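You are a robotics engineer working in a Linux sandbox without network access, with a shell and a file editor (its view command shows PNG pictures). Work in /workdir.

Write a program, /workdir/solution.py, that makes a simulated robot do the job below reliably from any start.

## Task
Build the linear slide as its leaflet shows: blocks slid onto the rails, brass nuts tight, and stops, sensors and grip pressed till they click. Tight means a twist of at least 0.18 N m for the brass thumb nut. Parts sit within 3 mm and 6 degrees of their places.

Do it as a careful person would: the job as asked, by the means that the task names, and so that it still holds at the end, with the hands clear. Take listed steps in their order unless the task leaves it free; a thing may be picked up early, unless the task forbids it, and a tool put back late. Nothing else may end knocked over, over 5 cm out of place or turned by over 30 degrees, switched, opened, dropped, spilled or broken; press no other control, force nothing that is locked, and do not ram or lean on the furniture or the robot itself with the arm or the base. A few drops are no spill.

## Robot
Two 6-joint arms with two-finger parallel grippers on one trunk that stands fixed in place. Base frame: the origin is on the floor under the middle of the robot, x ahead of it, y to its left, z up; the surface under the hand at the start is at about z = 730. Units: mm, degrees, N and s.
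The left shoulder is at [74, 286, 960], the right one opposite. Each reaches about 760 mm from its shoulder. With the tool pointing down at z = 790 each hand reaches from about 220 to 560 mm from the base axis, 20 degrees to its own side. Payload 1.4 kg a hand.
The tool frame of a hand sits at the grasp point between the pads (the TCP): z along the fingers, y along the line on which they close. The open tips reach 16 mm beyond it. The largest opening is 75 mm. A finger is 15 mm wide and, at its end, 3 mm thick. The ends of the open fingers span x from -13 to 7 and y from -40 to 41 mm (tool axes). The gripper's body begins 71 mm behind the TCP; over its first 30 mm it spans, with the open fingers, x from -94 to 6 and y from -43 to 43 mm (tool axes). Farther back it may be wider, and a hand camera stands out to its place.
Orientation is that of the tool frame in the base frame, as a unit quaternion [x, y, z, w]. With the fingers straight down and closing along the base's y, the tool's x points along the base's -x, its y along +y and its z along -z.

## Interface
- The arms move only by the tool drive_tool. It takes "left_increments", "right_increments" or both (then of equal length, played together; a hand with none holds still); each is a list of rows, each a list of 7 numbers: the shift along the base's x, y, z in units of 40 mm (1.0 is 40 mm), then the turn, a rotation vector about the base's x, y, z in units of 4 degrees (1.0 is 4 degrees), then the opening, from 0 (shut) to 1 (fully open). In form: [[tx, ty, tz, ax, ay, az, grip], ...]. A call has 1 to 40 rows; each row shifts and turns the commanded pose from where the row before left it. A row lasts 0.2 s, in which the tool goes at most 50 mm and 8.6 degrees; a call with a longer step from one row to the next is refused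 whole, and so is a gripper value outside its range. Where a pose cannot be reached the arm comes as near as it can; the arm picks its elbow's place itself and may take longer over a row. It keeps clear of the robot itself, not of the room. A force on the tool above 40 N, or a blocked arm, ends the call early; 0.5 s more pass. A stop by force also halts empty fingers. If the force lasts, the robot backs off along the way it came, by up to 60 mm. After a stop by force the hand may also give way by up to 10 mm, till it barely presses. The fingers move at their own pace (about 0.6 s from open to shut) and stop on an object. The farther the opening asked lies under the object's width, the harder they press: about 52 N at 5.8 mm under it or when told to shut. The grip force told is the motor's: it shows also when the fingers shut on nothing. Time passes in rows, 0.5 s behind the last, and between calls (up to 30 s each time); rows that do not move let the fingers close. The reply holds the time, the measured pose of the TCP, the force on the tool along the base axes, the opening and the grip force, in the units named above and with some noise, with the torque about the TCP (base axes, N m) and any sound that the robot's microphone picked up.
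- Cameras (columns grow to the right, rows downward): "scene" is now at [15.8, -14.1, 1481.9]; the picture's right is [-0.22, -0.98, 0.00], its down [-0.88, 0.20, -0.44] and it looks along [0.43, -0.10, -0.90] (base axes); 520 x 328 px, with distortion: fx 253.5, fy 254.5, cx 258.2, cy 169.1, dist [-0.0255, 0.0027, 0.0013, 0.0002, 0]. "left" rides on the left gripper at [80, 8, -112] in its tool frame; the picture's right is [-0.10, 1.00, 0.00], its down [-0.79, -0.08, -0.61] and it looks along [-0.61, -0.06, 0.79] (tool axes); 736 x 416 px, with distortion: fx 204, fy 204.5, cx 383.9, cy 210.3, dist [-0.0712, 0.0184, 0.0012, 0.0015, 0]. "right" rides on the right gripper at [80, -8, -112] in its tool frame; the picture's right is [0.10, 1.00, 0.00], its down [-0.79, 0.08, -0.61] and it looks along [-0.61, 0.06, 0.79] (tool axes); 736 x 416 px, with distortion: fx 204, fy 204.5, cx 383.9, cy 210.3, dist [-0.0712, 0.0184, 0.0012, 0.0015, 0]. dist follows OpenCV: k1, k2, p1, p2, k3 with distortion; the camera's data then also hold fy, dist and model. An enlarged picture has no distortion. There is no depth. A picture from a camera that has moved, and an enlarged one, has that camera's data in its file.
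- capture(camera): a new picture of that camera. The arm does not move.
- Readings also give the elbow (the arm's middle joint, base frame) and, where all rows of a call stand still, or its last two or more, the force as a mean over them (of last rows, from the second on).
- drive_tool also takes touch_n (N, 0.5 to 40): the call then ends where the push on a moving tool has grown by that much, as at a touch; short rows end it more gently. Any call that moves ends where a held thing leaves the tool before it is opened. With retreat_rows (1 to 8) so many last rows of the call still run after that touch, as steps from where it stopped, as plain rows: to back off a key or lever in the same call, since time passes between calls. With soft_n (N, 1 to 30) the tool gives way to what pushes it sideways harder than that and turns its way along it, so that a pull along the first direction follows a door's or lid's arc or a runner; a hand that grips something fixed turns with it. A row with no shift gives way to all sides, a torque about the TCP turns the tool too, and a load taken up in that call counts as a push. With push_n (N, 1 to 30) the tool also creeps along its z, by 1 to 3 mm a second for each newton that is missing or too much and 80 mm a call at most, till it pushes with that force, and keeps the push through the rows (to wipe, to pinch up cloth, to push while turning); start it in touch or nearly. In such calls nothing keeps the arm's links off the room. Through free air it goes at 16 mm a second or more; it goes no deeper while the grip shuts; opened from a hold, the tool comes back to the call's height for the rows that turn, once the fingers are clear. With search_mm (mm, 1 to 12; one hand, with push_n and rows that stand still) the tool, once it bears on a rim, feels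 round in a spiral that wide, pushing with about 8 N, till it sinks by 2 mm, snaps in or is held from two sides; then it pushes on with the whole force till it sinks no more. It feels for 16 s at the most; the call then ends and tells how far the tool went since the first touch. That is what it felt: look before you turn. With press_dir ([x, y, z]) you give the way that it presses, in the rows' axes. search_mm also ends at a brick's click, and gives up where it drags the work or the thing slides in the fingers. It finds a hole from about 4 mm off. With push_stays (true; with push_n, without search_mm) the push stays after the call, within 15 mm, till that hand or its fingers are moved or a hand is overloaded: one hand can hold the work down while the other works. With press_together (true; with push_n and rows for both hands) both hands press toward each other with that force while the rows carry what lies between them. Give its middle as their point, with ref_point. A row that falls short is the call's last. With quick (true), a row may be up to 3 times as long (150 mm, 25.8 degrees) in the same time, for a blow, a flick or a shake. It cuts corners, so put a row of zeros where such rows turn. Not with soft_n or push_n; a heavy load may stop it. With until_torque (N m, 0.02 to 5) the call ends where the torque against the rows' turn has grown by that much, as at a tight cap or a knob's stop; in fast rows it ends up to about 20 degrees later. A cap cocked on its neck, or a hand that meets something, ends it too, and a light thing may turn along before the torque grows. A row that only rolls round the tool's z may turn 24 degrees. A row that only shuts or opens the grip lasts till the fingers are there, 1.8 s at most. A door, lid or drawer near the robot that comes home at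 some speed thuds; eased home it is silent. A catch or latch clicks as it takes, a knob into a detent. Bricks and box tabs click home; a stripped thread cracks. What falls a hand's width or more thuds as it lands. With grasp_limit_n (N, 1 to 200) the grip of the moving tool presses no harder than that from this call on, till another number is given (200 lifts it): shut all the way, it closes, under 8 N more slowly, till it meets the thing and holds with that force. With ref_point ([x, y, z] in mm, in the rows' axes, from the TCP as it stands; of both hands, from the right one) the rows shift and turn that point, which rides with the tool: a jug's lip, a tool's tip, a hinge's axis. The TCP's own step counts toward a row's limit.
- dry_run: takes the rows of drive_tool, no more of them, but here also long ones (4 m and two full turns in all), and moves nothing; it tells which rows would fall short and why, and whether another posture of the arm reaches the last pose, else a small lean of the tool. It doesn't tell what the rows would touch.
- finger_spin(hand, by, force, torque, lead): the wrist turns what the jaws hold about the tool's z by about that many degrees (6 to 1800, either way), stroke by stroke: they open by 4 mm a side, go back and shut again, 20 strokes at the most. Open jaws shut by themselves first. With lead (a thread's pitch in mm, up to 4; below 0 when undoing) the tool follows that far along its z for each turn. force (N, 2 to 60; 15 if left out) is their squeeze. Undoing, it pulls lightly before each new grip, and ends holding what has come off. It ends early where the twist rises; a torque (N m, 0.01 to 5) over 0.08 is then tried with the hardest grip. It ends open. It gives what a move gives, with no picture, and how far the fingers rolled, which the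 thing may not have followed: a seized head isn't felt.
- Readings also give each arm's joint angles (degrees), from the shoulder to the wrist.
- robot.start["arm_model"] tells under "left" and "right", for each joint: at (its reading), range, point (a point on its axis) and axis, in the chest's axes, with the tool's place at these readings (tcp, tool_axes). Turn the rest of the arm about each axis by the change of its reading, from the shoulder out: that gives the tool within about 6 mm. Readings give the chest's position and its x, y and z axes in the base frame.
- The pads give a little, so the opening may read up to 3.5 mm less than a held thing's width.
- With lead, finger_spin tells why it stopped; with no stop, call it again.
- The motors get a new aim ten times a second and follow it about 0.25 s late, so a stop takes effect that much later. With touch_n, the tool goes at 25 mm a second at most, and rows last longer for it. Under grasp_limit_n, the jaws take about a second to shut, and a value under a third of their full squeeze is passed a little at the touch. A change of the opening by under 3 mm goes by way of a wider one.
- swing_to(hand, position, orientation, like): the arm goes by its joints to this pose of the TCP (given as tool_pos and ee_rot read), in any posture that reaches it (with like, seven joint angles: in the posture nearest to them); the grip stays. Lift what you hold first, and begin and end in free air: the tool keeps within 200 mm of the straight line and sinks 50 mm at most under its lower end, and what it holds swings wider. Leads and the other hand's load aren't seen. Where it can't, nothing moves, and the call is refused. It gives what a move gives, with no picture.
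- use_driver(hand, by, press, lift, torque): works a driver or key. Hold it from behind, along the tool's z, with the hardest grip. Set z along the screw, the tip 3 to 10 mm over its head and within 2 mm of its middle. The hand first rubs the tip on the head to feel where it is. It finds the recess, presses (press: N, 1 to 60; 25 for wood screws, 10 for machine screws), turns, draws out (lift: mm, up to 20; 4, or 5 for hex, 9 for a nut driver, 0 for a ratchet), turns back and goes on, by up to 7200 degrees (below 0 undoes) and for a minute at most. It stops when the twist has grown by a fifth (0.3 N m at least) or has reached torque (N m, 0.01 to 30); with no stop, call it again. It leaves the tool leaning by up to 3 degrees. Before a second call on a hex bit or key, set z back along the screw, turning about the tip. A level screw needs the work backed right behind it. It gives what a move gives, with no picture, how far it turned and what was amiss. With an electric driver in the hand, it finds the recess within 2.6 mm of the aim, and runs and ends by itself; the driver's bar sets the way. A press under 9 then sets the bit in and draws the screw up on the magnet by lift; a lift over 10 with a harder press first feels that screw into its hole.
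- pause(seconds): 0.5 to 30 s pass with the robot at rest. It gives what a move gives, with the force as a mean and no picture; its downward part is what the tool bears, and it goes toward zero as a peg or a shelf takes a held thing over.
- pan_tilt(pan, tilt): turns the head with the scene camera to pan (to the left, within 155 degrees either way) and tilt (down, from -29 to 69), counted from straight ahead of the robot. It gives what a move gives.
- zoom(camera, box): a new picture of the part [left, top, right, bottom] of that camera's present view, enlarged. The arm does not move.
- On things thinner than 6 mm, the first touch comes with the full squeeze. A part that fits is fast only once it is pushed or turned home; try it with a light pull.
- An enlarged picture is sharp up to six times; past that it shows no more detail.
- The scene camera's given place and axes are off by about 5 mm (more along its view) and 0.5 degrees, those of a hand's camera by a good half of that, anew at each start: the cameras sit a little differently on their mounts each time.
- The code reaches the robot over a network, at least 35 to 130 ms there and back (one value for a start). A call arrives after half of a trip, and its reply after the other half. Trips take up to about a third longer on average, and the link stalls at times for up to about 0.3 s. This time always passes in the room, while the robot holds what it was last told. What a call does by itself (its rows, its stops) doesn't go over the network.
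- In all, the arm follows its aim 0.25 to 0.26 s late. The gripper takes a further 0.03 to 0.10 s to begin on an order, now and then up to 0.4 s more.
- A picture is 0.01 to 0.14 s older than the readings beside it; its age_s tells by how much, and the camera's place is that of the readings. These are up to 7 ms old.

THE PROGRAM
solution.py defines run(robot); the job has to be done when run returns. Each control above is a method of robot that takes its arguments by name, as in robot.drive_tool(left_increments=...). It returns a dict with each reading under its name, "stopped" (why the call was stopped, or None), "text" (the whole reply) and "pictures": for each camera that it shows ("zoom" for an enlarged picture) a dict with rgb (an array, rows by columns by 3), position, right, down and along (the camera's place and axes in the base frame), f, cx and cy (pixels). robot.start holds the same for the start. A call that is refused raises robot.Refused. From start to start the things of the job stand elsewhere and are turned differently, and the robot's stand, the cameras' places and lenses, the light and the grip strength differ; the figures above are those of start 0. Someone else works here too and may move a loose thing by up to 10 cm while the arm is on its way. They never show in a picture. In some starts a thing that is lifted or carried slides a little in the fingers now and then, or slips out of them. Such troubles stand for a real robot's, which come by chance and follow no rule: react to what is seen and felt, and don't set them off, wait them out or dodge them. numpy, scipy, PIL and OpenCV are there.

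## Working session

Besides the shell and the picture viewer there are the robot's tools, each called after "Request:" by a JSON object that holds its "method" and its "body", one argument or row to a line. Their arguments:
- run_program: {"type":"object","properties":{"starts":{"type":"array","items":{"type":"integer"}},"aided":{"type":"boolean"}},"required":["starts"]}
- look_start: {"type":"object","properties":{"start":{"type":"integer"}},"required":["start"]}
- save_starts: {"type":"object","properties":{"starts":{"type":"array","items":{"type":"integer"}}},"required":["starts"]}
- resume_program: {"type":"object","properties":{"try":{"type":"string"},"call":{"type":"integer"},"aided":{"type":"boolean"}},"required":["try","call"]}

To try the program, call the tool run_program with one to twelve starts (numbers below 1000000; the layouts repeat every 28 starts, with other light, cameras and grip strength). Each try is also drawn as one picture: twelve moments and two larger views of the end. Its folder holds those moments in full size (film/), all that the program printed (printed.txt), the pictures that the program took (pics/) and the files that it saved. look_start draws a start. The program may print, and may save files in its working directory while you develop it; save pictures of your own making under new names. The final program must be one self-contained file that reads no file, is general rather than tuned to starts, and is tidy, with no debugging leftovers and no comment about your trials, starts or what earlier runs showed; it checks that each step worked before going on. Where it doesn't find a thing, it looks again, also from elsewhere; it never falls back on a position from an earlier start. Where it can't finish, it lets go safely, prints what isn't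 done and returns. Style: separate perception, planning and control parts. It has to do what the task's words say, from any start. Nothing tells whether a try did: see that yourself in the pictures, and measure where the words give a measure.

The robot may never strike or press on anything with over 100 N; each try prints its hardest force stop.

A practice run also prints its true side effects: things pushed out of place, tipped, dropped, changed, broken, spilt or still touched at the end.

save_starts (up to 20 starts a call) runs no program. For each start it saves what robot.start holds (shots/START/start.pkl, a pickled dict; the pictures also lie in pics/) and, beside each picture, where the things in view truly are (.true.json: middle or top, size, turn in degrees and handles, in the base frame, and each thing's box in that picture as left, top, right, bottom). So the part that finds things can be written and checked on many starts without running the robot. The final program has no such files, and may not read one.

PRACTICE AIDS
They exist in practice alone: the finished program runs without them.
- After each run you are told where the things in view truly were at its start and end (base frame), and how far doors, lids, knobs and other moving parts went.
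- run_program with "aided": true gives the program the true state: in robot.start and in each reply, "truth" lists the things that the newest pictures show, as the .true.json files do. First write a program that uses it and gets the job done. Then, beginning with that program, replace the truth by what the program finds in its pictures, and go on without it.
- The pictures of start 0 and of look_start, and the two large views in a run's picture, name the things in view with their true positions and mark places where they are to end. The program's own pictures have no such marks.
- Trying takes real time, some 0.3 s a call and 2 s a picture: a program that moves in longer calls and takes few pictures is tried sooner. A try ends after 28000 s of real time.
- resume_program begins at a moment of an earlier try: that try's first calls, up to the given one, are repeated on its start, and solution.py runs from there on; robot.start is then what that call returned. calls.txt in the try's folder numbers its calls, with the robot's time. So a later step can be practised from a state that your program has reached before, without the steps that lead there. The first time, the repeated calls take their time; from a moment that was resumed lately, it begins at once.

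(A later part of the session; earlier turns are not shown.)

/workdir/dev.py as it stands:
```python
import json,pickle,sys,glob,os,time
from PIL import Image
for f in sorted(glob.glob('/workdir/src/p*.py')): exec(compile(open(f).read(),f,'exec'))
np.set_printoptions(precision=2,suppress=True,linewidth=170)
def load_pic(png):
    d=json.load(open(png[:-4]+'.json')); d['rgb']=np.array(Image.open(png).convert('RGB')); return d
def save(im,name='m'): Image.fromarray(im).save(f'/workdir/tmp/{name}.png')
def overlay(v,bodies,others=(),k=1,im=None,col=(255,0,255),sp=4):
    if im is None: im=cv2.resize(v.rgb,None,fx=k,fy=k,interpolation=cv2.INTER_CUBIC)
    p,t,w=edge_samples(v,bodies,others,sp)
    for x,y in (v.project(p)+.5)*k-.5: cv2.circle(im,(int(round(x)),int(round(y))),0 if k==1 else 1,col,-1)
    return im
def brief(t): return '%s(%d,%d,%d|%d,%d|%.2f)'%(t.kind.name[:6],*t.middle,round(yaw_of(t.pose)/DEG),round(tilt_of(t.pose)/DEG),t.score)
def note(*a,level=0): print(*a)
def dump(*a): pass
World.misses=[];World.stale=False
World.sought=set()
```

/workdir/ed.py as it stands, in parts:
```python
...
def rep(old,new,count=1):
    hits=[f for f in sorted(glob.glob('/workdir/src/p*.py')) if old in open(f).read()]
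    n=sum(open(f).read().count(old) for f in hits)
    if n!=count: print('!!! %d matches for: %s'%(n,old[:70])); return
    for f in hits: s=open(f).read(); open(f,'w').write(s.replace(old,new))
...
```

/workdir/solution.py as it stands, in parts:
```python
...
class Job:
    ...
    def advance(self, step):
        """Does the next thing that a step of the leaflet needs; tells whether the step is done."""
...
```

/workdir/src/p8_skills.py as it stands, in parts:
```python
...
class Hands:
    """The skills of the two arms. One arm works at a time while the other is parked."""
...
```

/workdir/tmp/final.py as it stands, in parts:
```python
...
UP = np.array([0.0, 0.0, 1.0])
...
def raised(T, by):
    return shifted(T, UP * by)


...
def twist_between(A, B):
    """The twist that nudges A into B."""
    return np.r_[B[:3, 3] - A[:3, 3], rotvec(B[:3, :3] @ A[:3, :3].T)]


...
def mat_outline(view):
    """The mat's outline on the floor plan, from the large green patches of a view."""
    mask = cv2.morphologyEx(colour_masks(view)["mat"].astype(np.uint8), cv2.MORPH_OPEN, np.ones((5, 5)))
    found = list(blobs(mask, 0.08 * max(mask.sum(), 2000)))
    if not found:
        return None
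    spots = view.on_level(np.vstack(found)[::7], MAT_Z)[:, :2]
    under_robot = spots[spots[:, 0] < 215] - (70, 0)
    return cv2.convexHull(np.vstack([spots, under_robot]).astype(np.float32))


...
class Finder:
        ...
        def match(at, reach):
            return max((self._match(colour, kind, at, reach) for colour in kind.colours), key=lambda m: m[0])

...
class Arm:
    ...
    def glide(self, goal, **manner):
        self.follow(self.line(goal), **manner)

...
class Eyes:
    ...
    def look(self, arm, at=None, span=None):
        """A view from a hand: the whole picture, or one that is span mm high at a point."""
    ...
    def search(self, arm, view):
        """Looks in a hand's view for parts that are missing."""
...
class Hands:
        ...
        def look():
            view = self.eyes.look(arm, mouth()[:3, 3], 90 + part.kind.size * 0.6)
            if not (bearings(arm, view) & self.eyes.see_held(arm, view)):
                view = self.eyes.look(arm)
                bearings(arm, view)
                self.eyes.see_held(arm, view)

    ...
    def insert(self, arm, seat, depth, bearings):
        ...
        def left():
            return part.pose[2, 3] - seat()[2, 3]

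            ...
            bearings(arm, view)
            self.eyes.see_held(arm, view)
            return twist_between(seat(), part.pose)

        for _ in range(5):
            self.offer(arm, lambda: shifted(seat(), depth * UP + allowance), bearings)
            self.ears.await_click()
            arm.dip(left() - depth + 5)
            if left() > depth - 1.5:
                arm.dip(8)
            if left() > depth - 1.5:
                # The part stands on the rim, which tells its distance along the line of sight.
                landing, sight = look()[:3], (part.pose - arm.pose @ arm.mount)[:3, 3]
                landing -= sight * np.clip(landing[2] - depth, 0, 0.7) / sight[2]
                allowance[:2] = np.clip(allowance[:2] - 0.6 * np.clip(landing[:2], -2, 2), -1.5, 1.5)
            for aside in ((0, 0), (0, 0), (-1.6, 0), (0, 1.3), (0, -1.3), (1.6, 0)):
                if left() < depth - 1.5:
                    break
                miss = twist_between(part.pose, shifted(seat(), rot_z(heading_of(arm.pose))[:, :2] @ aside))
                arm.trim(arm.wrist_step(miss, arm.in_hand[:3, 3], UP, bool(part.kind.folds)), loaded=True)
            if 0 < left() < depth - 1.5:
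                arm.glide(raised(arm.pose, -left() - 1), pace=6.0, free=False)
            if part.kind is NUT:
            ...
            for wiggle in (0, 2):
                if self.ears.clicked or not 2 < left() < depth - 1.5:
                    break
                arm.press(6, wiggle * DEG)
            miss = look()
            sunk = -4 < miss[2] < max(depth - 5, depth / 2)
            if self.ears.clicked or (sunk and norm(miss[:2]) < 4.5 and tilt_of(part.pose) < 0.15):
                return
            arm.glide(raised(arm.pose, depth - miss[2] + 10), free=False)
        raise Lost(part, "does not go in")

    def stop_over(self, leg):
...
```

```bash
cd /workdir && cat > c37.py <<'E'
import re,glob,sys
def nums(s): return [float(x) for x in re.findall(r'-?\d+\.?\d*(?:e-?\d+)?',s)]
for f in sorted(g for r in sys.argv[1:] for g in glob.glob(f'runs/{r}_*/log.txt')):
    nut=False;ev=[]
    for l in open(f):
        m=re.match(r'(\d)\|(\d+) (\d+) +(.*)',l)
        if not m: continue
        t=m[4]
        if t.startswith('LEG'):
            nut=t.startswith('LEG nut') and ' site ' in t
            if nut: leg=re.search(r'(left|right) site',t)[1][0]+' '+' '.join(re.search(r'head \S+ (\S+) lean \S+ (\S+)',t).groups())+' z%.0f'%nums(t.split('hold')[1])[2]
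        if not nut: continue
        if t.startswith('offer'): n=nums(t); ev=['h%.1f a%.1f tilt %.1f %.1f'%(-n[2],n[6],n[3],n[4])]
        elif t.startswith('follow') and ev and len(ev)<4 and not any(e[0] in 'srL' for e in ev):
            n=nums(t)
            if abs(n[5])<10: ev.append('d%.2f/%.2f'%(n[1],n[7]))
        elif t.startswith('landed'): ev.append('L%.1f,%.1f,%.1f'%tuple(nums(t)[:3]))
        elif t.startswith('rub'): ev.append('r%.1f'%nums(t)[2])
        elif t.startswith('sunk'): ev.append('s%.1f'%nums(t)[2])
        elif t.startswith('in ['): n=nums(t); print(f[5:-8].replace('_start','.'),m[2],leg,' '.join(ev),'IN %.1f %.1f %.1f'%tuple(n[:3]),'FAIL' if n[2]>3.2 else ''); ev=[]
E
python c37.py 044 047 048 050 > tmp/a.txt; wc -l tmp/a.txt; grep -c FAIL tmp/a.txt; grep -v FAIL tmp/a.txt | awk 'NR%3==0'; grep FAIL tmp/a.txt
```

```text
215 tmp/a.txt
36
044.59 918 l 60 20 z12 h5.6 a0.5 tilt -0.3 0.3 d1.39/0.51 d1.06/0.31 s-1.5 IN -1.1 -1.7 -1.1 
044.60 666 l 75 15 z12 h4.4 a0.3 tilt 0.1 -0.2 d1.20/0.38 d0.39/0.36 s-1.9 IN -1.4 -2.3 -1.4 
044.62 556 l 30 35 z12 h5.0 a0.1 tilt 0.5 -0.4 d1.06/0.34 d0.86/0.73 d0.37/0.07 s-1.8 IN 0.3 -1.4 -0.3 
044.62 959 l 30 25 z12 h3.5 a0.8 tilt -0.0 -0.2 d0.98/0.26 d0.34/-0.27 s-1.9 IN -0.7 -1.2 -0.6 
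044.63 761 r 118 35 z12 h7.7 a0.5 tilt -0.1 -0.1 d1.71/0.49 d1.08/0.39 d0.14/0.13 s-0.2 IN 0.3 -0.9 -0.4 
044.64 684 r 120 10 z12 h3.6 a0.3 tilt -0.3 -0.1 d1.21/0.48 d0.52/0.20 s-1.6 IN 0.1 -1.7 -0.9 
044.65 550 r 90 25 z12 h5.5 a0.3 tilt -0.3 -0.2 d1.17/0.15 d0.23/0.07 s-0.0 IN 0.6 0.9 -0.3 
044.65 915 r 135 -0 z12 h5.5 a0.3 tilt -0.2 -0.3 d1.45/0.23 d0.41/-0.03 s-1.4 IN -0.2 -1.1 -1.2 
044.66 758 r 135 10 z12 h6.4 a0.3 tilt -0.6 0.3 d1.45/0.36 d0.43/0.19 s-1.4 IN 0.3 -0.4 -1.3 
044.67 655 l 30 25 z12 h8.3 a0.6 tilt -0.5 0.7 d1.51/0.31 d0.37/0.09 s-0.9 IN -0.0 -1.2 -0.3 
044.68 635 l 75 10 z12 h3.5 a0.4 tilt -0.8 0.1 d1.05/0.27 d0.30/-0.29 s-2.4 IN -0.9 -1.3 -1.7 
044.68 988 l 60 20 z12 h5.3 a0.5 tilt -0.2 0.1 d1.42/0.36 d0.48/0.36 s-2.5 IN -1.6 -1.8 -1.2 
044.69 849 l 45 10 z12 h4.7 a0.6 tilt -0.6 0.5 d1.26/0.24 d0.41/0.01 s-1.8 IN -0.8 -0.1 -1.2 
044.70 900 r 90 35 z12 h7.8 a0.4 tilt -0.4 -0.1 d1.38/0.31 d0.87/0.29 d0.00/0.07 s0.6 IN -0.3 -0.3 -0.0 
047.71 606 r 135 10 z12 h5.8 a0.5 tilt 0.0 -0.3 d1.42/0.40 d0.46/0.47 s-1.7 IN 0.4 -0.3 -1.1 
047.72 617 l 60 10 z12 h7.1 a0.5 tilt 0.3 0.2 d1.63/0.51 d1.09/1.02 d0.49/0.49 s-1.2 IN -1.2 -1.2 -1.4 
047.72 729 l 45 10 z12 h3.7 a0.3 tilt -0.2 -0.1 d1.23/0.19 d0.36/-0.17 s-1.2 IN -0.9 -0.8 -1.2 
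047.73 629 r 105 20 z12 h5.7 a0.3 tilt -0.2 -0.0 d1.25/0.28 d0.94/0.34 s-0.7 IN 1.2 -1.0 -1.0 
047.74 868 r 75 35 z12 h2.9 a0.8 tilt 0.3 -0.8 d0.83/0.37 d0.85/0.82 L-0.5,-1.1,6.1 r-0.3 s-1.0 IN 1.1 0.6 -0.2 
047.75 597 l 15 35 z12 h2.4 a0.6 tilt 0.2 -0.8 d0.78/0.33 d0.43/-0.22 s-1.3 IN 0.3 -0.9 0.1 
047.75 673 r 120 10 z12 h8.6 a0.5 tilt -0.6 -0.2 d1.74/0.27 d0.41/-0.06 s-1.9 IN 0.3 -2.0 -1.4 
047.77 626 r 105 30 z12 h1.5 a0.2 tilt 0.3 0.4 d0.72/0.34 d0.36/0.26 s-0.3 IN 1.9 -0.0 -0.8 
047.78 590 l 75 10 z12 h7.2 a0.5 tilt -0.5 -0.0 d1.54/0.40 d0.41/0.38 s-0.9 IN -1.1 -1.5 -1.3 
047.79 560 r 135 10 z12 h8.0 a0.5 tilt -1.0 -0.6 d1.58/0.50 d0.98/0.29 s-1.9 IN 0.6 -1.6 -1.4 
047.79 659 r 135 10 z12 h7.3 a0.5 tilt -1.1 -0.5 d1.87/0.39 d0.56/-0.16 s-1.3 IN 0.1 -0.6 -1.3 
047.80 533 l 60 20 z12 h4.3 a0.3 tilt 0.1 -0.2 d1.41/0.01 d0.23/0.03 s-1.8 IN -1.3 -0.7 -1.1 
047.81 575 l 45 30 z12 h4.8 a0.5 tilt -0.3 -0.3 d1.12/0.37 d0.31/-0.17 s-1.1 IN -0.1 -1.0 -0.4 
047.82 593 r 83 30 z12 h6.0 a0.7 tilt -0.1 0.2 d1.22/0.50 d0.89/0.77 L0.6,0.4,6.0 r-0.4 r-0.6 r-0.7 r-0.8 s-0.6 IN 0.5 -0.5 -0.1 
047.82 681 r 128 10 z12 h1.6 a0.3 tilt -0.2 -0.5 d0.79/0.53 d0.96/0.94 L-0.2,-0.1,5.4 r-1.0 r-1.3 r-1.4 s-1.1 IN 0.8 -1.2 -1.0 
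048.61 648 l 60 10 z12 h5.1 a0.5 tilt -0.4 -0.1 d1.58/0.45 d0.59/-0.19 s-1.7 IN -1.6 -1.2 -1.7 
048.76 735 r 105 25 z12 h4.9 a0.2 tilt 0.2 0.3 d1.13/0.52 d0.92/0.73 L0.2,-0.5,5.5 r-0.9 r-1.1 r-1.1 r-1.1 r-1.1 r-1.1 s-1.1 IN 0.7 -0.9 -0.4 
048.83 565 l 75 10 z12 h4.9 a0.4 tilt -0.8 -0.2 d1.46/0.47 d0.57/0.02 s-1.6 IN -1.1 -1.1 -1.6 
048.83 653 l -75 -20 z12 h6.8 a0.6 tilt -0.1 0.2 d1.95/0.17 d0.33/0.10 s-0.3 IN -0.5 -0.8 0.4 
048.84 648 l 45 10 z12 h6.5 a0.4 tilt -0.1 0.1 d1.64/0.49 d1.15/0.40 s-1.4 IN -1.5 -0.6 -1.4 
048.85 591 r 135 10 z12 h3.1 a0.6 tilt 0.1 -0.8 d1.01/0.40 d0.36/-0.16 s-1.4 IN 0.3 -1.4 -1.0 
048.86 546 l 15 25 z12 h2.6 a0.5 tilt 0.4 -0.1 d0.86/0.42 d0.90/0.88 L-0.1,-0.1,5.7 r-0.8 s-1.4 IN 0.4 -1.7 -0.2 
048.86 633 r 120 10 z12 h8.0 a0.5 tilt -0.6 -0.1 d1.72/0.54 d1.07/0.33 d0.12/0.06 s-0.3 IN -0.0 -0.7 -0.8 
048.87 719 l 60 20 z12 h4.9 a0.4 tilt -0.6 0.1 d1.30/0.41 d0.48/0.04 s-1.8 IN -1.5 -1.6 -1.4 
048.88 553 l 75 10 z12 h6.9 a0.5 tilt -0.3 0.1 d1.51/0.42 d0.42/0.40 s-1.1 IN -1.2 -1.4 -1.2 
048.89 575 r 105 25 z12 h7.2 a0.5 tilt 0.4 0.4 d1.38/0.44 d0.91/0.37 d0.00/0.09 s-0.3 IN 0.7 -0.0 -0.5 
048.89 696 l 45 10 z12 h5.9 a0.5 tilt -0.1 0.6 d1.55/0.12 d0.32/-0.00 s-1.4 IN -1.1 -0.4 -1.0 
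048.90 624 l 75 10 z12 h7.3 a0.5 tilt -0.7 0.5 d1.49/0.14 d0.22/-0.20 s-1.8 IN -0.8 -1.1 -1.0 
048.92 533 r 120 10 z12 h3.3 a0.5 tilt -0.1 -0.6 d1.17/0.36 d0.48/-0.20 s-1.5 IN 0.1 -2.0 -1.2 
048.93 562 r 90 25 z12 h6.0 a0.3 tilt -0.4 0.5 d1.23/0.44 d0.90/0.81 d0.37/0.28 s-0.7 IN 0.6 -0.9 -0.3 
048.93 642 r 135 0 z12 h5.1 a0.2 tilt -0.1 -0.6 d1.39/0.32 d0.50/0.33 s-1.0 IN -0.2 -0.6 -1.0 
050.140 819 l 45 10 z12 h6.3 a0.4 tilt 0.1 0.0 d1.61/0.02 d0.24/-0.06 s-1.2 IN -1.6 -1.1 -1.4 
050.141 658 r 135 10 z12 h3.2 a0.5 tilt -0.7 -0.9 d1.01/0.39 d0.38/0.35 s-1.1 IN 0.3 -1.6 -0.8 
050.142 575 l 15 25 z12 h7.4 a0.4 tilt 0.4 -0.0 d1.39/0.13 d0.25/-0.06 s-0.5 IN -0.3 -0.6 -0.1 
050.142 896 r 120 10 z12 h1.8 a0.2 tilt -0.2 -0.6 d0.90/0.04 d0.26/0.02 s-0.8 IN 0.4 -1.4 -0.8 
050.143 938 l 60 20 z12 h6.0 a0.3 tilt -0.1 0.3 d1.45/0.10 d0.26/0.13 s-1.0 IN -1.3 -1.7 -1.0 
050.144 581 l 75 10 z12 h7.9 a0.7 tilt 0.9 -0.2 d1.65/0.38 d0.41/0.39 s-1.5 IN -0.7 -1.9 -1.4 
050.145 648 r 90 25 z12 h5.2 a0.2 tilt -0.4 -0.5 d1.15/0.52 d0.91/0.75 L0.1,0.5,5.6 r-0.8 r-0.9 r-1.0 r-1.1 r-1.2 s-0.5 IN 0.6 1.2 -0.2 
050.145 991 r 135 10 z12 h5.0 a0.3 tilt -0.0 -0.6 d1.39/0.47 d1.12/1.06 d0.53/0.58 s-1.1 IN 0.2 -0.9 -1.2 
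050.148 722 l 45 15 z12 h5.9 a0.3 tilt -0.1 0.2 d1.39/0.31 d0.40/-0.23 s-1.4 IN -1.8 -0.9 -1.6 
050.149 641 r 105 15 z12 h1.8 a0.8 tilt 0.4 -0.3 d0.81/0.30 d0.96/0.93 L-1.2,0.0,4.9 r-1.5 s-1.1 IN 0.4 -1.7 -0.8 
050.150 612 r 105 25 z12 h4.0 a0.6 tilt 0.1 -0.3 d1.03/0.63 d0.92/0.71 L0.5,-0.3,6.0 r-0.4 r-0.8 r-0.9 r-1.0 r-1.1 r-1.2 s-0.6 IN 0.8 0.2 -0.6 
050.150 939 l 45 10 z12 h4.0 a0.4 tilt -0.1 -0.4 d1.27/0.46 d0.55/0.23 s-0.7 IN -1.1 -1.7 -0.8 
050.152 941 l 75 10 z12 h3.8 a0.1 tilt -0.1 -0.3 d1.29/-0.10 d0.20/0.03 s-1.8 IN -1.5 -0.7 -1.3 
050.174 780 l 15 40 z12 h6.5 a0.6 tilt 0.2 0.6 d1.18/0.30 d0.46/0.36 s-1.0 IN 0.3 -2.1 -0.1 
047.77 610 r 105 30 z12 h3.1 a0.3 tilt 0.9 0.8 d0.90/0.72 d0.89/0.85 L-0.1,-1.1,5.8 r-0.6 r-0.7 r-1.0 r-1.0 r-0.8 r-1.0 s5.9 IN 0.5 2.9 5.7 FAIL
047.78 656 l 60 25 z12 h5.7 a0.4 tilt 0.3 0.1 d1.57/0.58 d1.19/1.13 L0.7,-0.3,5.5 r-0.9 r-1.1 r-1.0 r-1.1 r-0.9 r-1.0 s5.3 IN 2.5 -4.1 6.0 FAIL
047.78 675 l 60 25 z12 h4.8 a0.3 tilt 0.4 -0.4 d1.44/0.56 d1.19/1.15 L-0.4,-0.4,5.5 r-0.9 r-1.2 r-1.1 r-1.2 r-1.0 r-1.3 s5.5 IN 2.3 -3.5 5.9 FAIL
047.78 687 l 60 25 z12 h4.8 a0.2 tilt 0.5 -0.3 d1.45/0.52 d0.58/0.52 s5.5 IN 2.4 -4.1 6.0 FAIL
048.76 716 r 105 25 z12 h3.1 a0.3 tilt 0.8 0.0 d0.93/0.35 d0.92/0.87 d0.36/0.39 s5.0 IN 1.1 1.4 6.0 FAIL
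050.144 775 l 60 20 z12 h3.3 a0.7 tilt 0.7 -0.8 d1.24/0.42 d0.57/0.52 s4.0 s4.5 IN 2.4 -5.2 5.2 FAIL
050.144 791 l 60 20 z12 h3.8 a0.5 tilt 0.2 -0.5 d1.31/0.48 d0.55/0.50 s4.0 s4.4 IN 2.1 -4.0 5.2 FAIL
050.144 810 l 60 20 z12 h3.9 a0.6 tilt 0.1 -0.5 d1.32/0.42 d0.52/0.44 s4.1 s4.4 IN 3.0 -3.1 5.1 FAIL
050.144 832 l 60 20 z12 h5.4 a0.4 tilt 0.5 -0.3 d1.54/0.40 d0.53/0.49 s4.1 s4.5 IN 2.8 -3.2 5.2 FAIL
050.144 856 l 60 20 z12 h5.7 a0.8 tilt 0.2 -0.1 d1.58/0.35 d0.50/0.50 s4.1 s4.5 IN 3.1 -2.9 5.1 FAIL
050.144 899 l 60 20 z12 h4.8 a0.3 tilt 0.4 -0.4 d1.45/0.42 d0.52/0.49 s4.1 s4.5 IN 1.8 -4.0 5.1 FAIL
050.144 914 l 60 20 z12 h5.2 a0.3 tilt 0.1 -0.5 d1.51/0.48 d0.54/0.50 s4.1 s4.6 IN 2.0 -3.6 5.1 FAIL
050.144 930 l 60 20 z12 h6.8 a0.2 tilt 0.7 -0.3 d1.75/0.41 d0.53/0.48 s4.0 s4.4 IN 2.2 -3.5 5.1 FAIL
050.144 946 l 60 20 z12 h6.0 a0.4 tilt 0.5 -0.0 d1.62/0.42 d0.55/0.52 s3.9 s4.4 IN 2.5 -3.9 5.0 FAIL
050.144 961 l 60 20 z12 h5.9 a0.1 tilt 0.1 0.3 d1.61/0.46 d0.53/0.47 s4.2 s4.6 IN 3.0 -3.1 4.9 FAIL
050.144 1005 l 60 20 z12 h6.7 a0.3 tilt 1.0 -0.3 d1.74/0.46 d0.57/0.54 s3.9 s4.4 IN 3.5 -1.7 5.0 FAIL
050.144 1020 l 60 20 z12 h7.1 a0.2 tilt 0.2 0.1 d1.79/0.48 d0.55/0.51 s3.9 s4.3 IN 3.0 -1.1 4.9 FAIL
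050.144 1036 l 60 20 z12 h5.0 a0.2 tilt 0.1 -0.1 d1.49/0.38 d0.52/0.49 s3.8 s4.2 IN 2.8 -1.4 4.9 FAIL
050.144 1058 l 60 20 z12 h5.8 a0.1 tilt 0.4 -0.3 d1.61/0.40 d0.54/0.47 s3.7 s4.2 IN 2.5 -1.7 4.8 FAIL
050.144 1078 l 60 20 z12 h6.4 a0.2 tilt 0.4 -0.2 d1.70/0.41 d0.52/0.48 s3.8 s4.4 IN 3.1 -0.5 5.0 FAIL
050.144 1115 l 60 20 z12 h4.9 a0.5 tilt 0.6 -0.3 d1.47/0.50 d0.58/0.56 s3.7 s4.4 IN 2.3 0.2 5.2 FAIL
050.144 1131 l 60 20 z12 h4.3 a0.3 tilt 0.2 -0.7 d1.39/0.47 d0.56/0.49 s4.3 s4.0 IN 0.7 -0.1 5.0 FAIL
050.144 1151 l 60 20 z12 h5.1 a0.4 tilt 0.3 -0.4 d1.50/0.36 d0.52/0.48 s3.1 s3.8 IN 1.8 -0.0 4.9 FAIL
050.144 1167 l 60 20 z12 h6.7 a0.5 tilt 0.3 0.1 d1.74/0.40 d0.55/0.51 s3.0 s3.8 IN 1.4 0.1 4.9 FAIL
050.144 1182 l 60 20 z12 h6.1 a0.2 tilt 0.4 -0.2 d1.65/0.36 d0.52/0.49 s3.2 s4.0 IN 2.2 0.3 5.0 FAIL
050.152 820 l 45 20 z12 h2.2 a0.6 tilt -0.4 -0.6 d0.86/0.35 d0.32/0.14 s3.8 s3.4 IN 3.6 -2.9 5.5 FAIL
050.174 1056 l 30 25 z12 h2.5 a0.4 tilt 0.9 -1.1 d0.86/0.34 d0.93/0.93 d0.38/0.33 s4.7 s4.7 IN 6.0 -0.4 7.5 FAIL
050.174 1079 l 30 25 z12 h5.7 a0.3 tilt 0.8 -0.3 d1.23/0.39 d0.36/0.33 s4.4 s4.3 IN 5.9 0.4 5.9 FAIL
050.174 1097 l 30 25 z12 h3.6 a0.6 tilt 0.2 -0.3 d1.00/0.30 d0.37/0.40 s4.4 s4.4 IN 6.0 0.9 5.8 FAIL
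050.174 1114 l 30 25 z12 h4.3 a0.2 tilt 0.9 -0.5 d1.07/0.38 d0.93/0.86 d0.38/0.34 s4.5 s4.6 IN 4.8 -0.7 5.9 FAIL
050.174 1138 l 30 25 z12 h5.9 a0.5 tilt 0.2 -0.3 d1.26/0.33 d0.36/0.30 s4.5 s4.7 IN 4.3 -0.2 6.0 FAIL
050.174 1182 l 30 20 z12 h4.0 a0.7 tilt 0.8 -0.1 d1.04/0.50 d0.93/0.93 d0.28/0.24 s3.8 s3.9 IN 2.4 1.7 5.0 FAIL
050.174 1200 l 30 20 z12 h6.3 a0.6 tilt 0.8 -0.2 d1.30/0.22 d0.27/0.17 s3.7 s7.9 IN 5.4 -0.2 8.5 FAIL
050.174 1215 l 30 20 z12 h8.5 a0.4 tilt 0.4 0.2 d1.55/0.60 d0.30/0.19 s3.7 s4.1 IN 3.4 0.4 5.0 FAIL
050.174 1230 l 30 20 z12 h5.3 a0.2 tilt 0.5 -0.0 d1.19/0.34 d0.30/0.24 s3.8 s4.3 IN 2.7 0.7 5.0 FAIL
050.174 1256 l 30 20 z12 h6.5 a0.5 tilt 0.3 -0.5 d1.32/0.35 d0.25/0.17 s4.0 s4.2 IN 2.3 1.1 5.1 FAIL
```

```bash
cd /workdir; grep -E "^.\|(11[3-9]|12[0-6]) " runs/050_start152/log.txt | grep -v "joints allow" | cut -c1-260; ./L 050_start152 126 300 "LEG|TROUBLE|block \[|pushed|shove|search" | cut -c1-170; cat tmp/hook.off; python - <<'E'
import re,glob,collections,numpy as np
D={'rail':11,'stop':22,'table':20,'nut':6.4,'grip':12.5,'blue':8,'yellow':8,'scale':11}
R=collections.defaultdict(list);F=collections.Counter();N=collections.Counter()
for f in sorted(g for r in ('044','047','048','050') for g in glob.glob(f'runs/{r}_*/log.txt')):
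    for l in open(f):
        m=re.search(r' LEG (\w+)',l)
        if m: k=m[1]; N[k]+=1
        m=re.search(r'landed \[(.*?)\]',l)
        if m: R[k].append(round(float(m[1].split()[2])-D[k],1))
        if '  in [' in l: F[k]+=1
for k in R: print(k,N[k],F[k],sorted(R[k]))
E
```

```text
1|113 172 follow l run [ 0.    0.4  -0.57  0.67  0.05  0.  ] miss [ 0.05  0.22 -0.16  0.17 -0.07 -0.  ] lead [-0.01  1.6  -1.26  1.14  0.66  0.04] q [-42.27  61.9  -26.72 -82.7   -0.9   -0.29] 12.00 True None
0|113 172  settle [ 0.29 -0.52 -0.82] 4
2|114 172   rival 0.91 311 0.74 block(536,-108,740|-117,0|1.00)
1|114 172   own 0.91 311
0|114 172   see block 1 0.90 311 [-0.42  0.49 -0.43] [-0.06  0.05 -0.11] chi 1
0|114 172  settle [-0.13  0.01 -1.23] 0
0|115 173  closed 4.60 5.60
2|117 176    > stops so far: 1
1|117 176 RESYNC True [ 0.01 -0.1   0.17 -0.02 -0.    0.03]
0|117 176 STOPPED stopped in row 6 (left hand): the arm was blocked; the commanded pose is now the measured one [-0.06 -1.17 -0.19 -0.42  0.12 -0.01]
2|119 179    > stops so far: 2
1|119 179 RESYNC True [-0.02 -0.08  0.13  0.14  0.01  0.01]
0|119 179 STOPPED stopped in row 5 (left hand): the arm was blocked; the commanded pose is now the measured one [ 0.   -1.12 -0.01 -0.56  0.12  0.  ]
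2|121 182    > stops so far: 3
1|121 182 RESYNC True [-0.   -0.08  0.09  0.08 -0.03  0.02]
0|121 182 STOPPED stopped in row 4 (left hand): the arm was blocked; the commanded pose is now the measured one [-0.01 -1.13  0.03 -0.43  0.13  0.01]
0|121 182 TROUBLE stopped in row 4 (left hand): the arm was blocked; the commanded pose is now the measured one
2|123 185    > stops so far: 4
1|123 185 RESYNC True [ 0.02 -0.02  0.    0.01  0.   -0.  ]
0|123 185 STOPPED stopped in row 5 (left hand): the arm was blocked; the commanded pose is now the measured one [-0.02 -1.53  0.89 -1.26  0.09  0.02]
1|124 186 follow l run [ 0.   -1.53  0.89 -1.26  0.09  0.  ] miss [-0.02 -1.12  0.1  -0.36 -0.13  0.06] lead [-0.01 -1.82  0.78 -0.96  0.65  0.04] q [-42.17  58.01 -31.3  -71.39  -0.89  -0.38] 20 False block
1|124 186 route 2.0 z 867
1|125 191 follow l run [-15.04   7.89  75.7  -40.63  -8.86 -12.11] miss [ 0.19 -0.5  -0.05 -0.72 -0.07  0.2 ] lead [-0.38  1.66  0.78 -0.96 -0.71 -0.74] q [ -57.39   21.65   40.59 -104.81   -9.68  -12.69] 28 True block
2|126 192    > stops so far: 4
1|126 192 RESYNC True [ 0.08 -0.11 -0.05  0.14  0.09  0.  ]
144 204 SITE block [-28.2 36. 16.]
144 204 LEG block(283,-39,740|33,0|0.94) left site cost 1.7 hold [0. 0. 14.] y head -147 -90 lean 20 20 [536.39 265.06 744.]
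166 255 block [-133.13 36.66 14.0] -0.54
168 256 block [-133.18 36.81 14.0] -0.41
170 260 shove [2.05 -11.87 0.9]
171 262 shove [-2.66 -12.62 -1.7]
171 262 pushed [0.13 -12.7 -0.08] tip z 12.72
174 265 block [-103.75 37.19 15.6] -2.39
177 268 block [-103.58 37.32 15.4] -2.76
180 271 block [-103.5 37.33 15.44] -2.61
185 278 shove [0.12 -5.29 -2.9]
186 281 shove [1.09 -5.26 -3.2]
187 283 shove [-0.39 -5.78 -4.1]
187 283 pushed [-0.15 -5.23 0.1] tip z 20.34
188 283 block [-36.02 36.65 15.9] -0.24
190 284 block [-31.82 36.44 15.9] 0.34
192 286 block [-29.44 36.42 15.9] 0.60
194 287 block [-29.08 36.46 15.9] 0.54
196 288 block [-27.21 36.36 15.9] 0.58
199 292 block [-26.93 36.39 16.0] 0.46
199 292 SITE block [28.2 36. 16.]
199 292 LEG block(505,-209,741|84,0|0.93) right site cost 3.8 hold [0. 0. 14.] y head 84 90 lean 40 40 [537.1 -2.94 744.]
231 345 block [135.96 37.31 14.0] -0.31
234 348 block [135.98 37.44 14.0] -0.73
236 352 shove [0.7 16.36 -0.56]
237 353 pushed [-1.18 41.46 -0.0] tip z 11.94
240 356 block [131.82 38.25 14.0] -3.01
240 356 TROUBLE the block did not go where it was pushed
242 358 search right ['block(538,-1,755|87,0|0.92)']
242 358 SITE block [28.2 36. 16.]
242 358 LEG block(538,-1,755|87,0|0.92) left site cost 2.6 hold [0. 0. 14.] y head -93 -90 lean 35 35 [537.1 -2.94 744.]
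273 405 block [131.9 34.87 14.21] -0.13
278 410 block [132.27 34.72 14.1] -0.75
284 419 shove [8.15 14.01 4.]
285 420 pushed [0.18 39.32 -0.1] tip z 6.46
288 423 block [128.63 35.02 14.2] -4.48
288 423 TROUBLE the block does not run onto its rail
290 425 search left ['block(534,1,755|85,0|0.94)']
290 425 SITE block [28.2 36. 16.]
290 425 LEG block(534,1,755|85,0|0.94) left site cost 2.7 hold [0. 0. 14.] y head -95 -90 lean 35 35 [537.1 -2.94 744.]
import functools
def hook(job):
    step=next(s for s in job.steps if not s.done)
    job.persist(functools.partial(job.advance,step),9+2*len(step.sites)); job.withdraw(); print('step done',step.name)
rail 122 97 [-0.8, -0.7, -0.6, -0.6, 0.0, 0.0, 0.0, 0.0, 0.0, 0.0, 0.2, 0.2]
stop 217 222 [-1.1, -0.9, -0.9, -0.8, -0.8, -0.7, -0.6, -0.4, -0.4, -0.2, -0.1, -0.1, -0.1, -0.0, 0.0, 0.0, 0.0, 0.0, 0.0, 0.0, 0.0, 0.0, 0.0, 0.0, 0.0, 0.0, 0.0, 0.0, 0.0, 0.0, 0.0, -0.0, 0.0, 0.0, 0.0, 0.0, 0.0, 0.0, 0.0, 0.0, 0.0, 0.0, 0.0, 0.0, 0.1, 0.1, 0.3, 0.5, 1.1, 1.8]
nut 215 215 [-1.6, -1.5, -1.4, -1.3, -1.2, -1.2, -1.1, -1.1, -1.0, -1.0, -0.9, -0.9, -0.9, -0.9, -0.9, -0.9, -0.9, -0.9, -0.8, -0.8, -0.8, -0.7, -0.7, -0.6, -0.6, -0.5, -0.4, -0.4, -0.3, -0.3, -0.3, -0.2, -0.2, 0.0]
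yellow 54 45 [-1.2, -0.6, -0.5, 0.0, 0.0, 0.0]
grip 44 45 [-0.6, -0.6]
blue 54 45 [-0.8, -0.6, -0.4, 0.0, 0.2, 0.2]
scale 43 44 [-1.1, -0.4, 0.3]
```

```bash
cd /workdir && cat ed.py && cat > tmp/e.py <<'E'
from ed import *
rep('p8',"""            if left() > depth - 1.5:
                # The part stands on the rim, which tells its distance along the line of sight.
                landing, sight = look()[:3], (part.pose - arm.pose @ arm.mount)[:3, 3]
                landing -= sight * np.clip(landing[2] - depth, 0, 0.7) / sight[2]
                allowance[:2] = np.clip(allowance[:2] - 0.6 * np.clip(landing[:2], -2, 2), -1.5, 1.5)
                note(" landed", landing, allowance)  # dev
""","""            caught = left() > depth - 1.5
            landing = (look() if caught else twist_between(seat(), part.pose))[:3] - depth * UP
            sight = (part.pose - arm.pose @ arm.mount)[:3, 3]
            note(" landed" if caught else " entered", landing + depth * UP)  # dev
""")
rep('p8',"""                return
            arm.glide(raised(arm.pose, depth - miss[2] + 10), free=False)
""","""                return
            if caught or miss[2] > depth - 3:
                # The part came down on the rim or its chamfer, which tells its distance along the line of sight.
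                landing -= sight * np.clip(landing[2] - np.clip(landing[2], -1, 0), -1.5, 0.7) / sight[2]
                allowance[:2] = np.clip(allowance[:2] - 0.6 * np.clip(landing[:2], -2, 2), -1.8, 1.8)
                note(" allowance", landing, allowance)  # dev
            arm.glide(raised(arm.pose, depth - miss[2] + 10), free=False)
""")
rep('p4',"""    \"\"\"The mat's outline on the floor plan, from the large green patches of a view.\"\"\"""","""    \"\"\"The mat's outline on the floor plan: the rectangle round the large green patches of a view.\"\"\"""")
rep('p4',"""    return cv2.convexHull(np.vstack([spots, under_robot]).astype(np.float32))""","""    return cv2.boxPoints(cv2.minAreaRect(np.vstack([spots, under_robot]).astype(np.float32)))[:, None]""")
E
./P tmp/e.py; ls runs/050_start144/v | grep state | tr '\n' ' '; ls runs/050_start174/v | grep state | tr '\n' ' '; grep -l "read_layout" *.py
```

```text
import glob
def rep(old,new,count=1):
    hits=[f for f in sorted(glob.glob('/workdir/src/p*.py')) if old in open(f).read()]
    n=sum(open(f).read().count(old) for f in hits)
    if n!=count: print('!!! %d matches for: %s'%(n,old[:70])); return
    for f in hits: s=open(f).read(); open(f,'w').write(s.replace(old,new))
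def cut(start,end,new):
    hits=[f for f in sorted(glob.glob('/workdir/src/p*.py')) if start in open(f).read()]
    assert len(hits)==1,(start,hits); s=open(hits[0]).read(); assert s.count(start)==1,start
    a=s.index(start); b=s.index(end,a+len(start)) if end else len(s); open(hits[0],'w').write(s[:a]+new+s[b:])
!!! 0 matches for: p8
!!! 0 matches for: p8
!!! 0 matches for: p4
!!! 0 matches for: p4
state0025.pkl state0056.pkl state0078.pkl state0131.pkl state0189.pkl state0242.pkl state0296.pkl state0300.pkl state0326.pkl state0359.pkl state0405.pkl state0434.pkl state0440.pkl state0464.pkl state0554.pkl state0653.pkl state0743.pkl state0867.pkl state0972.pkl state1089.pkl state1193.pkl state1278.pkl state1492.pkl state1533.pkl state1534.pkl state1566.pkl state1592.pkl state1613.pkl state0025.pkl state0055.pkl state0097.pkl state0185.pkl state0204.pkl state0265.pkl state0283.pkl state0343.pkl state0406.pkl state0412.pkl state0445.pkl state0477.pkl state0523.pkl state0577.pkl state0583.pkl state0608.pkl state0746.pkl state0752.pkl state0912.pkl state1027.pkl state1148.pkl state1267.pkl state1414.pkl state1588.pkl state1620.pkl state1621.pkl state1654.pkl state1707.pkl state1742.pkl b10.py
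solution.py
```

```bash
cd /workdir && sed -i "s/^rep('p[48]',/rep(/" tmp/e.py && ./P tmp/e.py; sed -n '/def insert/,/does not go in/p' src/p8_skills.py; cat b10.py; cat > tmp/hook.py <<'E'
import dev
def hook(job):
    step=next(s for s in job.steps if not s.done)
    dev.Hands.run_down=lambda s,nut:None
    try: job.advance(step); print('brought')
    except dev.Trouble as t: print('trouble',t)
E
echo /workdir/runs/050_start144/v/state0743.pkl > tmp/resume.txt; cp sol_dev.py solution.py
```

```text
    def insert(self, arm, seat, depth, bearings):
        """Lowers the held part by depth onto its pins or into its hole; seat() gives the pose in which it ends."""
        part, allowance = arm.held, np.zeros(3)

        def left():
            return part.pose[2, 3] - seat()[2, 3]

        def look():
            view = self.eyes.look(arm, part.pose[:3, 3], 90 + part.kind.size * 0.6)
            bearings(arm, view)
            self.eyes.see_held(arm, view)
            return twist_between(seat(), part.pose)

        for _ in range(5):
            self.offer(arm, lambda: shifted(seat(), depth * UP + allowance), bearings)
            self.ears.await_click()
            arm.dip(left() - depth + 5)
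            if left() > depth - 1.5:
                arm.dip(8)
            caught = left() > depth - 1.5
            landing = (look() if caught else twist_between(seat(), part.pose))[:3] - depth * UP
            sight = (part.pose - arm.pose @ arm.mount)[:3, 3]
            note(" landed" if caught else " entered", landing + depth * UP)  # dev
            for aside in ((0, 0), (0, 0), (-1.6, 0), (0, 1.3), (0, -1.3), (1.6, 0)):
                if left() < depth - 1.5:
                    break
                note(" rub", twist_between(raised(seat(), depth), part.pose)[:3] @ rot_z(heading_of(arm.pose)), aside)  # dev
                miss = twist_between(part.pose, shifted(seat(), rot_z(heading_of(arm.pose))[:, :2] @ aside))
                arm.trim(arm.wrist_step(miss, arm.in_hand[:3, 3], UP, bool(part.kind.folds)), loaded=True)
            if 0 < left() < depth - 1.5:
                arm.glide(raised(arm.pose, -left() - 1), pace=6.0, free=False)
            if part.kind is NUT:
                self.turn(arm, part, arm.pose, 0, required(self.planner.stroke(part, arm), "start the nut")[2], 3)
            for wiggle in (0, 2):
                note(" sunk", twist_between(seat(), part.pose)[:3], wiggle)  # dev
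                if self.ears.clicked or not 2 < left() < depth - 1.5:
                    break
                arm.press(6, wiggle * DEG)
            miss = look()
            note(" in", miss[:3], miss[3:] / DEG)  # dev
            sunk = -4 < miss[2] < max(depth - 5, depth / 2)
            if self.ears.clicked or (sunk and norm(miss[:2]) < 4.5 and tilt_of(part.pose) < 0.15):
                return
            if caught or miss[2] > depth - 3:
                # The part came down on the rim or its chamfer, which tells its distance along the line of sight.
                landing -= sight * np.clip(landing[2] - np.clip(landing[2], -1, 0), -1.5, 0.7) / sight[2]
                allowance[:2] = np.clip(allowance[:2] - 0.6 * np.clip(landing[:2], -2, 2), -1.8, 1.8)
                note(" allowance", landing, allowance)  # dev
            arm.glide(raised(arm.pose, depth - miss[2] + 10), free=False)
        raise Lost(part, "does not go in")
from dev import *
from mos import mosaic
ims=[];X=[];Y=[];own=[]
class Fake:
    def capture(s,camera): return s.c
    def zoom(s,camera,box): return s.z
W={}
for i in map(int,sys.argv[1:]):
    s,L=pickle.load(open(f'runs/011_start{i}/log.pkl','rb'))
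    R=lambda tag:[r for n,k,r,t in L if isinstance(t,str) and t==tag]
    P=lambda tag:[View(list(r['pictures'].values())[0]) for r in R(tag)]
    wide=P('wide')[0];w=World();w.outline=mat_outline(wide)
    px=wide.project(np.c_[w.outline[:,0],np.full(len(w.outline),MAT_Z)])
    v=stitch(wide,P('tile'),np.r_[px.min(0)-16,px.max(0)+16],3.5)
    read_layout(v,w);w.parts=Finder(v,w,w.things()).find({k:k.count for k in PART_KINDS})
    print('==',i,{k.name:w.missing(k) for k in PART_KINDS if w.missing(k)},*[brief(t) for t in w.parts if t.score<.8 or tilt_of(t.pose)>.1],[round(bar_reads_forward(v,b.pose),2) for b in w.loose(BAR)])
    f=Fake();f.start=s;e=Eyes(f,w);D=[r for n,k,r,t in L if n=='drive_tool'];e._read_bar(v)
    out=[];globals()['note']=None;import dev;dev.note=lambda *a,level=0:out.append(a)
    for j,h in enumerate(HANDS):
        a=Arm(f,h);T0=a.command;a.arrive(a._joints_in(D[1]));f.c=R('near')[j];f.z=R('own')[j]
        X.append(rotvec(TOOL_DOWN@T0[:3,:3]));Y.append(rotvec(tool_rotation(0,-15*DEG).T@a.kinematics.forward(a.q)[:3,:3]))
        e.find_fingers(a);v=e.look(a,np.zeros(3),50);v.pose=a.mount.copy();own.append(v)
        if len(ims)<2: ims.append(Image.fromarray(overlay(v,[Body(gripper_shape(75),np.eye(4))])))
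        t0=time.time();ok=e.orient(a);v=e.look(a);fo=e.search(a,v)
        print('  ',h[0],'fing %.2f'%out[0][2],out[1][2],out[2][3] if ok else None,[brief(t) for t in fo],'%.1f'%(time.time()-t0));out.clear()
        if len(ims)<4: ims.append(Image.fromarray(overlay(v,w.things(),e._around(a,w.things()),sp=2)))
    W[i]=(w.outline,[(t.kind.name,t.pose,t.kind.volumes[0][3]*2) for t in w.things()])
pickle.dump(W,open('tmp/worlds.pkl','wb'))
for v in own: v._slopes={}
pickle.dump(own,open('tmp/own.pkl','wb'))
mosaic(ims,'tmp/m.png',2);X=np.array(X)/DEG;Y=np.array(Y)/DEG
print(X.std(0),[np.polyfit(X[:,k],Y[:,k],1) for k in range(3)])
```

Request:
{"method": "resume_program", "body": {
  "try": "050_start144",
  "call": 743
}}

```text
start 144: the program ran to its end; ended at 1354 s after 46 calls; force stops 0; side effects: none; picture: runs/051_start144/film.png
truly, at the start (base frame, mm): slide bed middle [455.0, 128.0, 742.0], turned -90.0 degrees; slide rail middle [311.0, 114.0, 737.0], turned -86.0 degrees; slide rail middle [270.0, 67.0, 737.0], turned -88.0 degrees; runner block middle [582.0, -94.0, 751.0], turned -89.0 degrees; runner block middle [546.0, -195.0, 751.0], turned -78.0 degrees; runner block middle [486.0, -100.0, 751.0], turned -158.0 degrees; runner block middle [476.0, -215.0, 751.0], turned -93.0 degrees; slide table middle [504.0, 374.0, 748.0], turned -7.0 degrees; white scale bar middle [330.0, 433.0, 737.0], turned 118.0 degrees; brass thumb nut middle [309.0, -141.0, 737.0], turned -180.0 degrees; red end stop middle [584.0, 35.0, 749.0], turned -87.0 degrees; brass thumb nut middle [328.0, -48.0, 737.0], turned -115.0 degrees; red end stop middle [358.0, -202.0, 753.0], turned 156.0 degrees; brass thumb nut middle [280.0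, -70.0, 737.0], turned 96.0 degrees; red end stop middle [695.0, -201.0, 749.0], turned 65.0 degrees; brass thumb nut middle [279.0, -191.0, 737.0], turned -23.0 degrees
truly, at the end (base frame, mm): slide bed middle [455.0, 128.0, 742.0], turned -90.0 degrees; slide rail middle [419.0, 128.0, 751.0], turned -90.0 degrees; slide rail middle [491.0, 128.0, 751.0], turned -90.0 degrees; runner block middle [419.0, 158.0, 767.0], turned -91.0 degrees; runner block middle [419.0, 101.0, 767.0], turned -91.0 degrees; runner block middle [491.0, 159.0, 767.0], turned -91.0 degrees; runner block middle [491.0, 103.0, 767.0], turned -91.0 degrees; slide table middle [455.0, 130.0, 786.0], turned -89.0 degrees; white scale bar middle [330.0, 433.0, 737.0], turned 118.0 degrees; brass thumb nut middle [419.0, 158.0, 784.0], turned 108.0 degrees; red end stop middle [419.0, 214.0, 755.0], turned -116.0 degrees; brass thumb nut middle [491.0, 103.0, 784.0], turned 149.0 degrees; red end stop middle [491.0, 42.0, 755.0], turned -175.0 degrees; brass thumb nut middle [491.0, 159.0, 784.0], turned 147.0 degrees; red end stop middle [419.0, 42.0, 755.0], turned 50.0 degrees; brass thumb nut middle [419.0, 101.0, 789.0], turned -82.0 degrees
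brought
calls 789 sim 1354 real 85
```

```bash
cd /workdir && cp old/solution_049.py solution.py; ./L 051_start144 743 800 | cut -c1-170 | grep -v -E "RESYNC|see bed|see table|held"; ./L 050_start152 5 20 | cut -c1-200 | head; grep -h -E " turned " runs/050_*/log.txt | awk '{print}' | wc -l; python - <<'E'
import re,glob
for f in sorted(glob.glob('/workdir/runs/050_*/log.txt')):
    out=[];cur=None
    for l in open(f):
        if ' strokes ' in l:
            if cur and cur[1]: out.append(cur)
            cur=[None,[],0,0]
        m=re.search(r' gap (\S+)',l)
        if m and cur and cur[0] is None: cur[0]=m[1]
        m=re.search(r' turned (\d+) twist (\S+)',l)
        if m:
            a=int(m[1]); cur[2]+= a-cur[3] if a>cur[3] else a; cur[3]=a; cur[1].append(float(m[2]))
    if cur and cur[1]: out.append(cur)
    print(f[-16:-8],*['gap %s turn %d max %.2f |'%(c[0],c[2],max(c[1])) for c in out])
E
grep -n "TWIST_" src/p*.py | head -3
```

```text
743 0 SITE nut [28.2 -36. 51.6]
743 0 LEG nut(278,-190,737|0,0|0.88) left site cost 0.9 hold [0. 0. 11.5] y head -60 60 lean 20 20 [419. 101.27 781.6]
747 1290 see nut 1 0.93 186 [1.16 -0.6 0.7] [-0.0 -0.0 0.0] chi 1
749 1293 settle [-1.33 0.24 1.5] 2
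750 1293 see nut 1 0.96 183 [-1.41 -0.3 1.0] [-0.1 -0.0 -0.0] chi 1
754 1298 settle [-0.44 -0.17 0.5] 4
755 1298 see nut 1 0.95 188 [-0.16 0.5 0.2] [-0.0 0.0 0.] chi 0
755 1298 settle [-0.54 0.31 0.7] 0
756 1300 closed 24.60 25.50
760 1307 measure block 0.81 112 [-0.23 -1.3 -0.0] [0.0 -0.0 -0.0]
762 1308 measure block 0.82 106 [-0.09 -1.3 -0.0] [0.0 -0. -0.0]
762 1308 offer [-3.98 -1.12 -2.9] [-0.0 0.0 -0.4] across 3.39
763 1310 offer [-2.56 -0.08 -3.0] [0.3 -0.3 -0.1] across 1.61
764 1311 offer [-1. 0.99 -2.82] [0.6 -0.8 0.2] across 0.35
765 1312 entered [-0.27 0.12 4.8]
767 1320 sunk [1.64 -3.11 4.3] 0
768 1321 force 6 [-0.6, -0.4, 8.9] [0.13 3.2 0.89 0.3 0.7 0.2] [420.7 97.2 797.0]
769 1322 sunk [2.6 -3.62 4.84] 2
770 1326 force 6 [-2.0, 1.1, 9.5] [0.07 3.06 0.8 0.1 0.8 0.1] [420.8 97.0 797.0]
772 1327 measure block 0.33 5 [0.01 -0.0 -0.] [0. 0. 0.]
772 1327 in [1.89 -5.11 5.5] [-2.0 0.5 179.9]
772 1327 allowance [-0.62 -0.42 -1.] [0.3 0.2 0.]
776 1336 measure block 0.91 115 [-0.01 -1.2 -0.] [0.0 0. -0.0]
778 1337 measure block 0.78 104 [0. -1.39 -0.] [0.0 0. -0.0]
778 1337 offer [-2.64 0.19 -3.5] [0.0 -0.2 -0.1] across 1.43
779 1339 offer [-1.86 0.02 -3.9] [0.0 -0.4 -0.0] across 0.96
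780 1340 offer [-2.1 0.9 -3.89] [0.27 -0.4 -0.0] across 0.62
781 1341 offer [-1.64 0.99 -3.9] [0.3 -0.5 -0.0] across 0.16
782 1341 measure block 0.87 97 [-0.05 -1.3 -0.0] [0.0 -0. -0.0]
782 1341 offer [-1.66 1.62 -3.6] [0.3 -0.5 -0.0] across 0.82
783 1342 offer [-1.55 1.11 -3.5] [0.2 -0.5 -0.0] across 0.35
784 1344 entered [0.17 0.12 4.2]
786 1351 sunk [-1.91 -0.67 -1.8] 0
787 1351 measure block 0.00 0 [0. 0. 0.] [0. 0. 0.]
787 1351 in [-1.37 -2.69 -1.1] [0.6 -0.7 -179.3]
18 27 orient left [0.94] [14.42 -16.8 17.1] [-1.9 -5.3 -0.7]
18 27 see bed 17 0.95 441 [0.7 -0.38 0.0] [0.0 -0.1 0.0] chi 0
19 27 search left ['rail(372,196,737|86,0|0.95)', 'rail(313,189,737|87,0|0.94)']
737
start140 gap 0.62 turn 12 max 0.38 | gap 0.26 turn 315 max 0.47 | gap 0.47 turn 94 max 0.40 | gap 0.10 turn 291 max 0.42 |
start141 gap 0.97 turn 12 max 0.42 | gap 0.53 turn 267 max 0.45 | gap 0.48 turn 87 max 0.40 | gap 0.52 turn 358 max 0.36 |
start142 gap 0.43 turn 140 max 0.42 | gap 0.25 turn 236 max 0.28 | gap 1.00 turn 284 max 0.44 | gap 0.38 turn 327 max 0.40 |
start143 gap 0.28 turn 229 max 0.48 | gap 0.62 turn 210 max 0.40 | gap 0.99 turn 12 max 0.45 | gap 0.36 turn 111 max 0.42 |
start144 gap 1.16 turn 320 max 0.41 | gap -0.63 turn 200 max 0.41 | gap 0.58 turn 224 max 0.46 | gap 0.38 turn 495 max 0.43 |
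start145 gap 0.58 turn 29 max 0.38 | gap 0.70 turn 214 max 0.46 | gap 0.46 turn 152 max 0.45 | gap 0.41 turn 176 max 0.36 |
start148 gap 0.18 turn 12 max 0.40 | gap 0.13 turn 99 max 0.40 | gap -0.03 turn 116 max 0.39 | gap 0.31 turn 224 max 0.39 |
start149 gap 0.36 turn 155 max 0.45 | gap 0.57 turn 243 max 0.39 | gap 0.78 turn 156 max 0.40 | gap 0.34 turn 70 max 0.44 |
start150 gap 0.98 turn 12 max 0.46 | gap 0.48 turn 221 max 0.38 | gap 0.31 turn 106 max 0.38 | gap 0.54 turn 99 max 0.42 |
start151
start152 gap 0.54 turn 123 max 0.39 | gap 0.37 turn 229 max 0.40 | gap 0.23 turn 255 max 0.43 | gap 0.44 turn 289 max 0.45 |
start174 gap 0.90 turn 282 max 0.39 | gap 0.41 turn 253 max 0.30 | gap 0.10 turn 58 max 0.40 | gap 0.04 turn 102 max 0.51 |
src/p2_kinds.py:11:TWIST_AIM, TWIST_LEAST = 0.38, 0.28
src/p8_skills.py:366:            while angle < sweep - 6 * DEG and most < TWIST_AIM and (most < TWIST_LEAST or twist > most - 0.04):
src/p8_skills.py:373:            if most > TWIST_LEAST:
```

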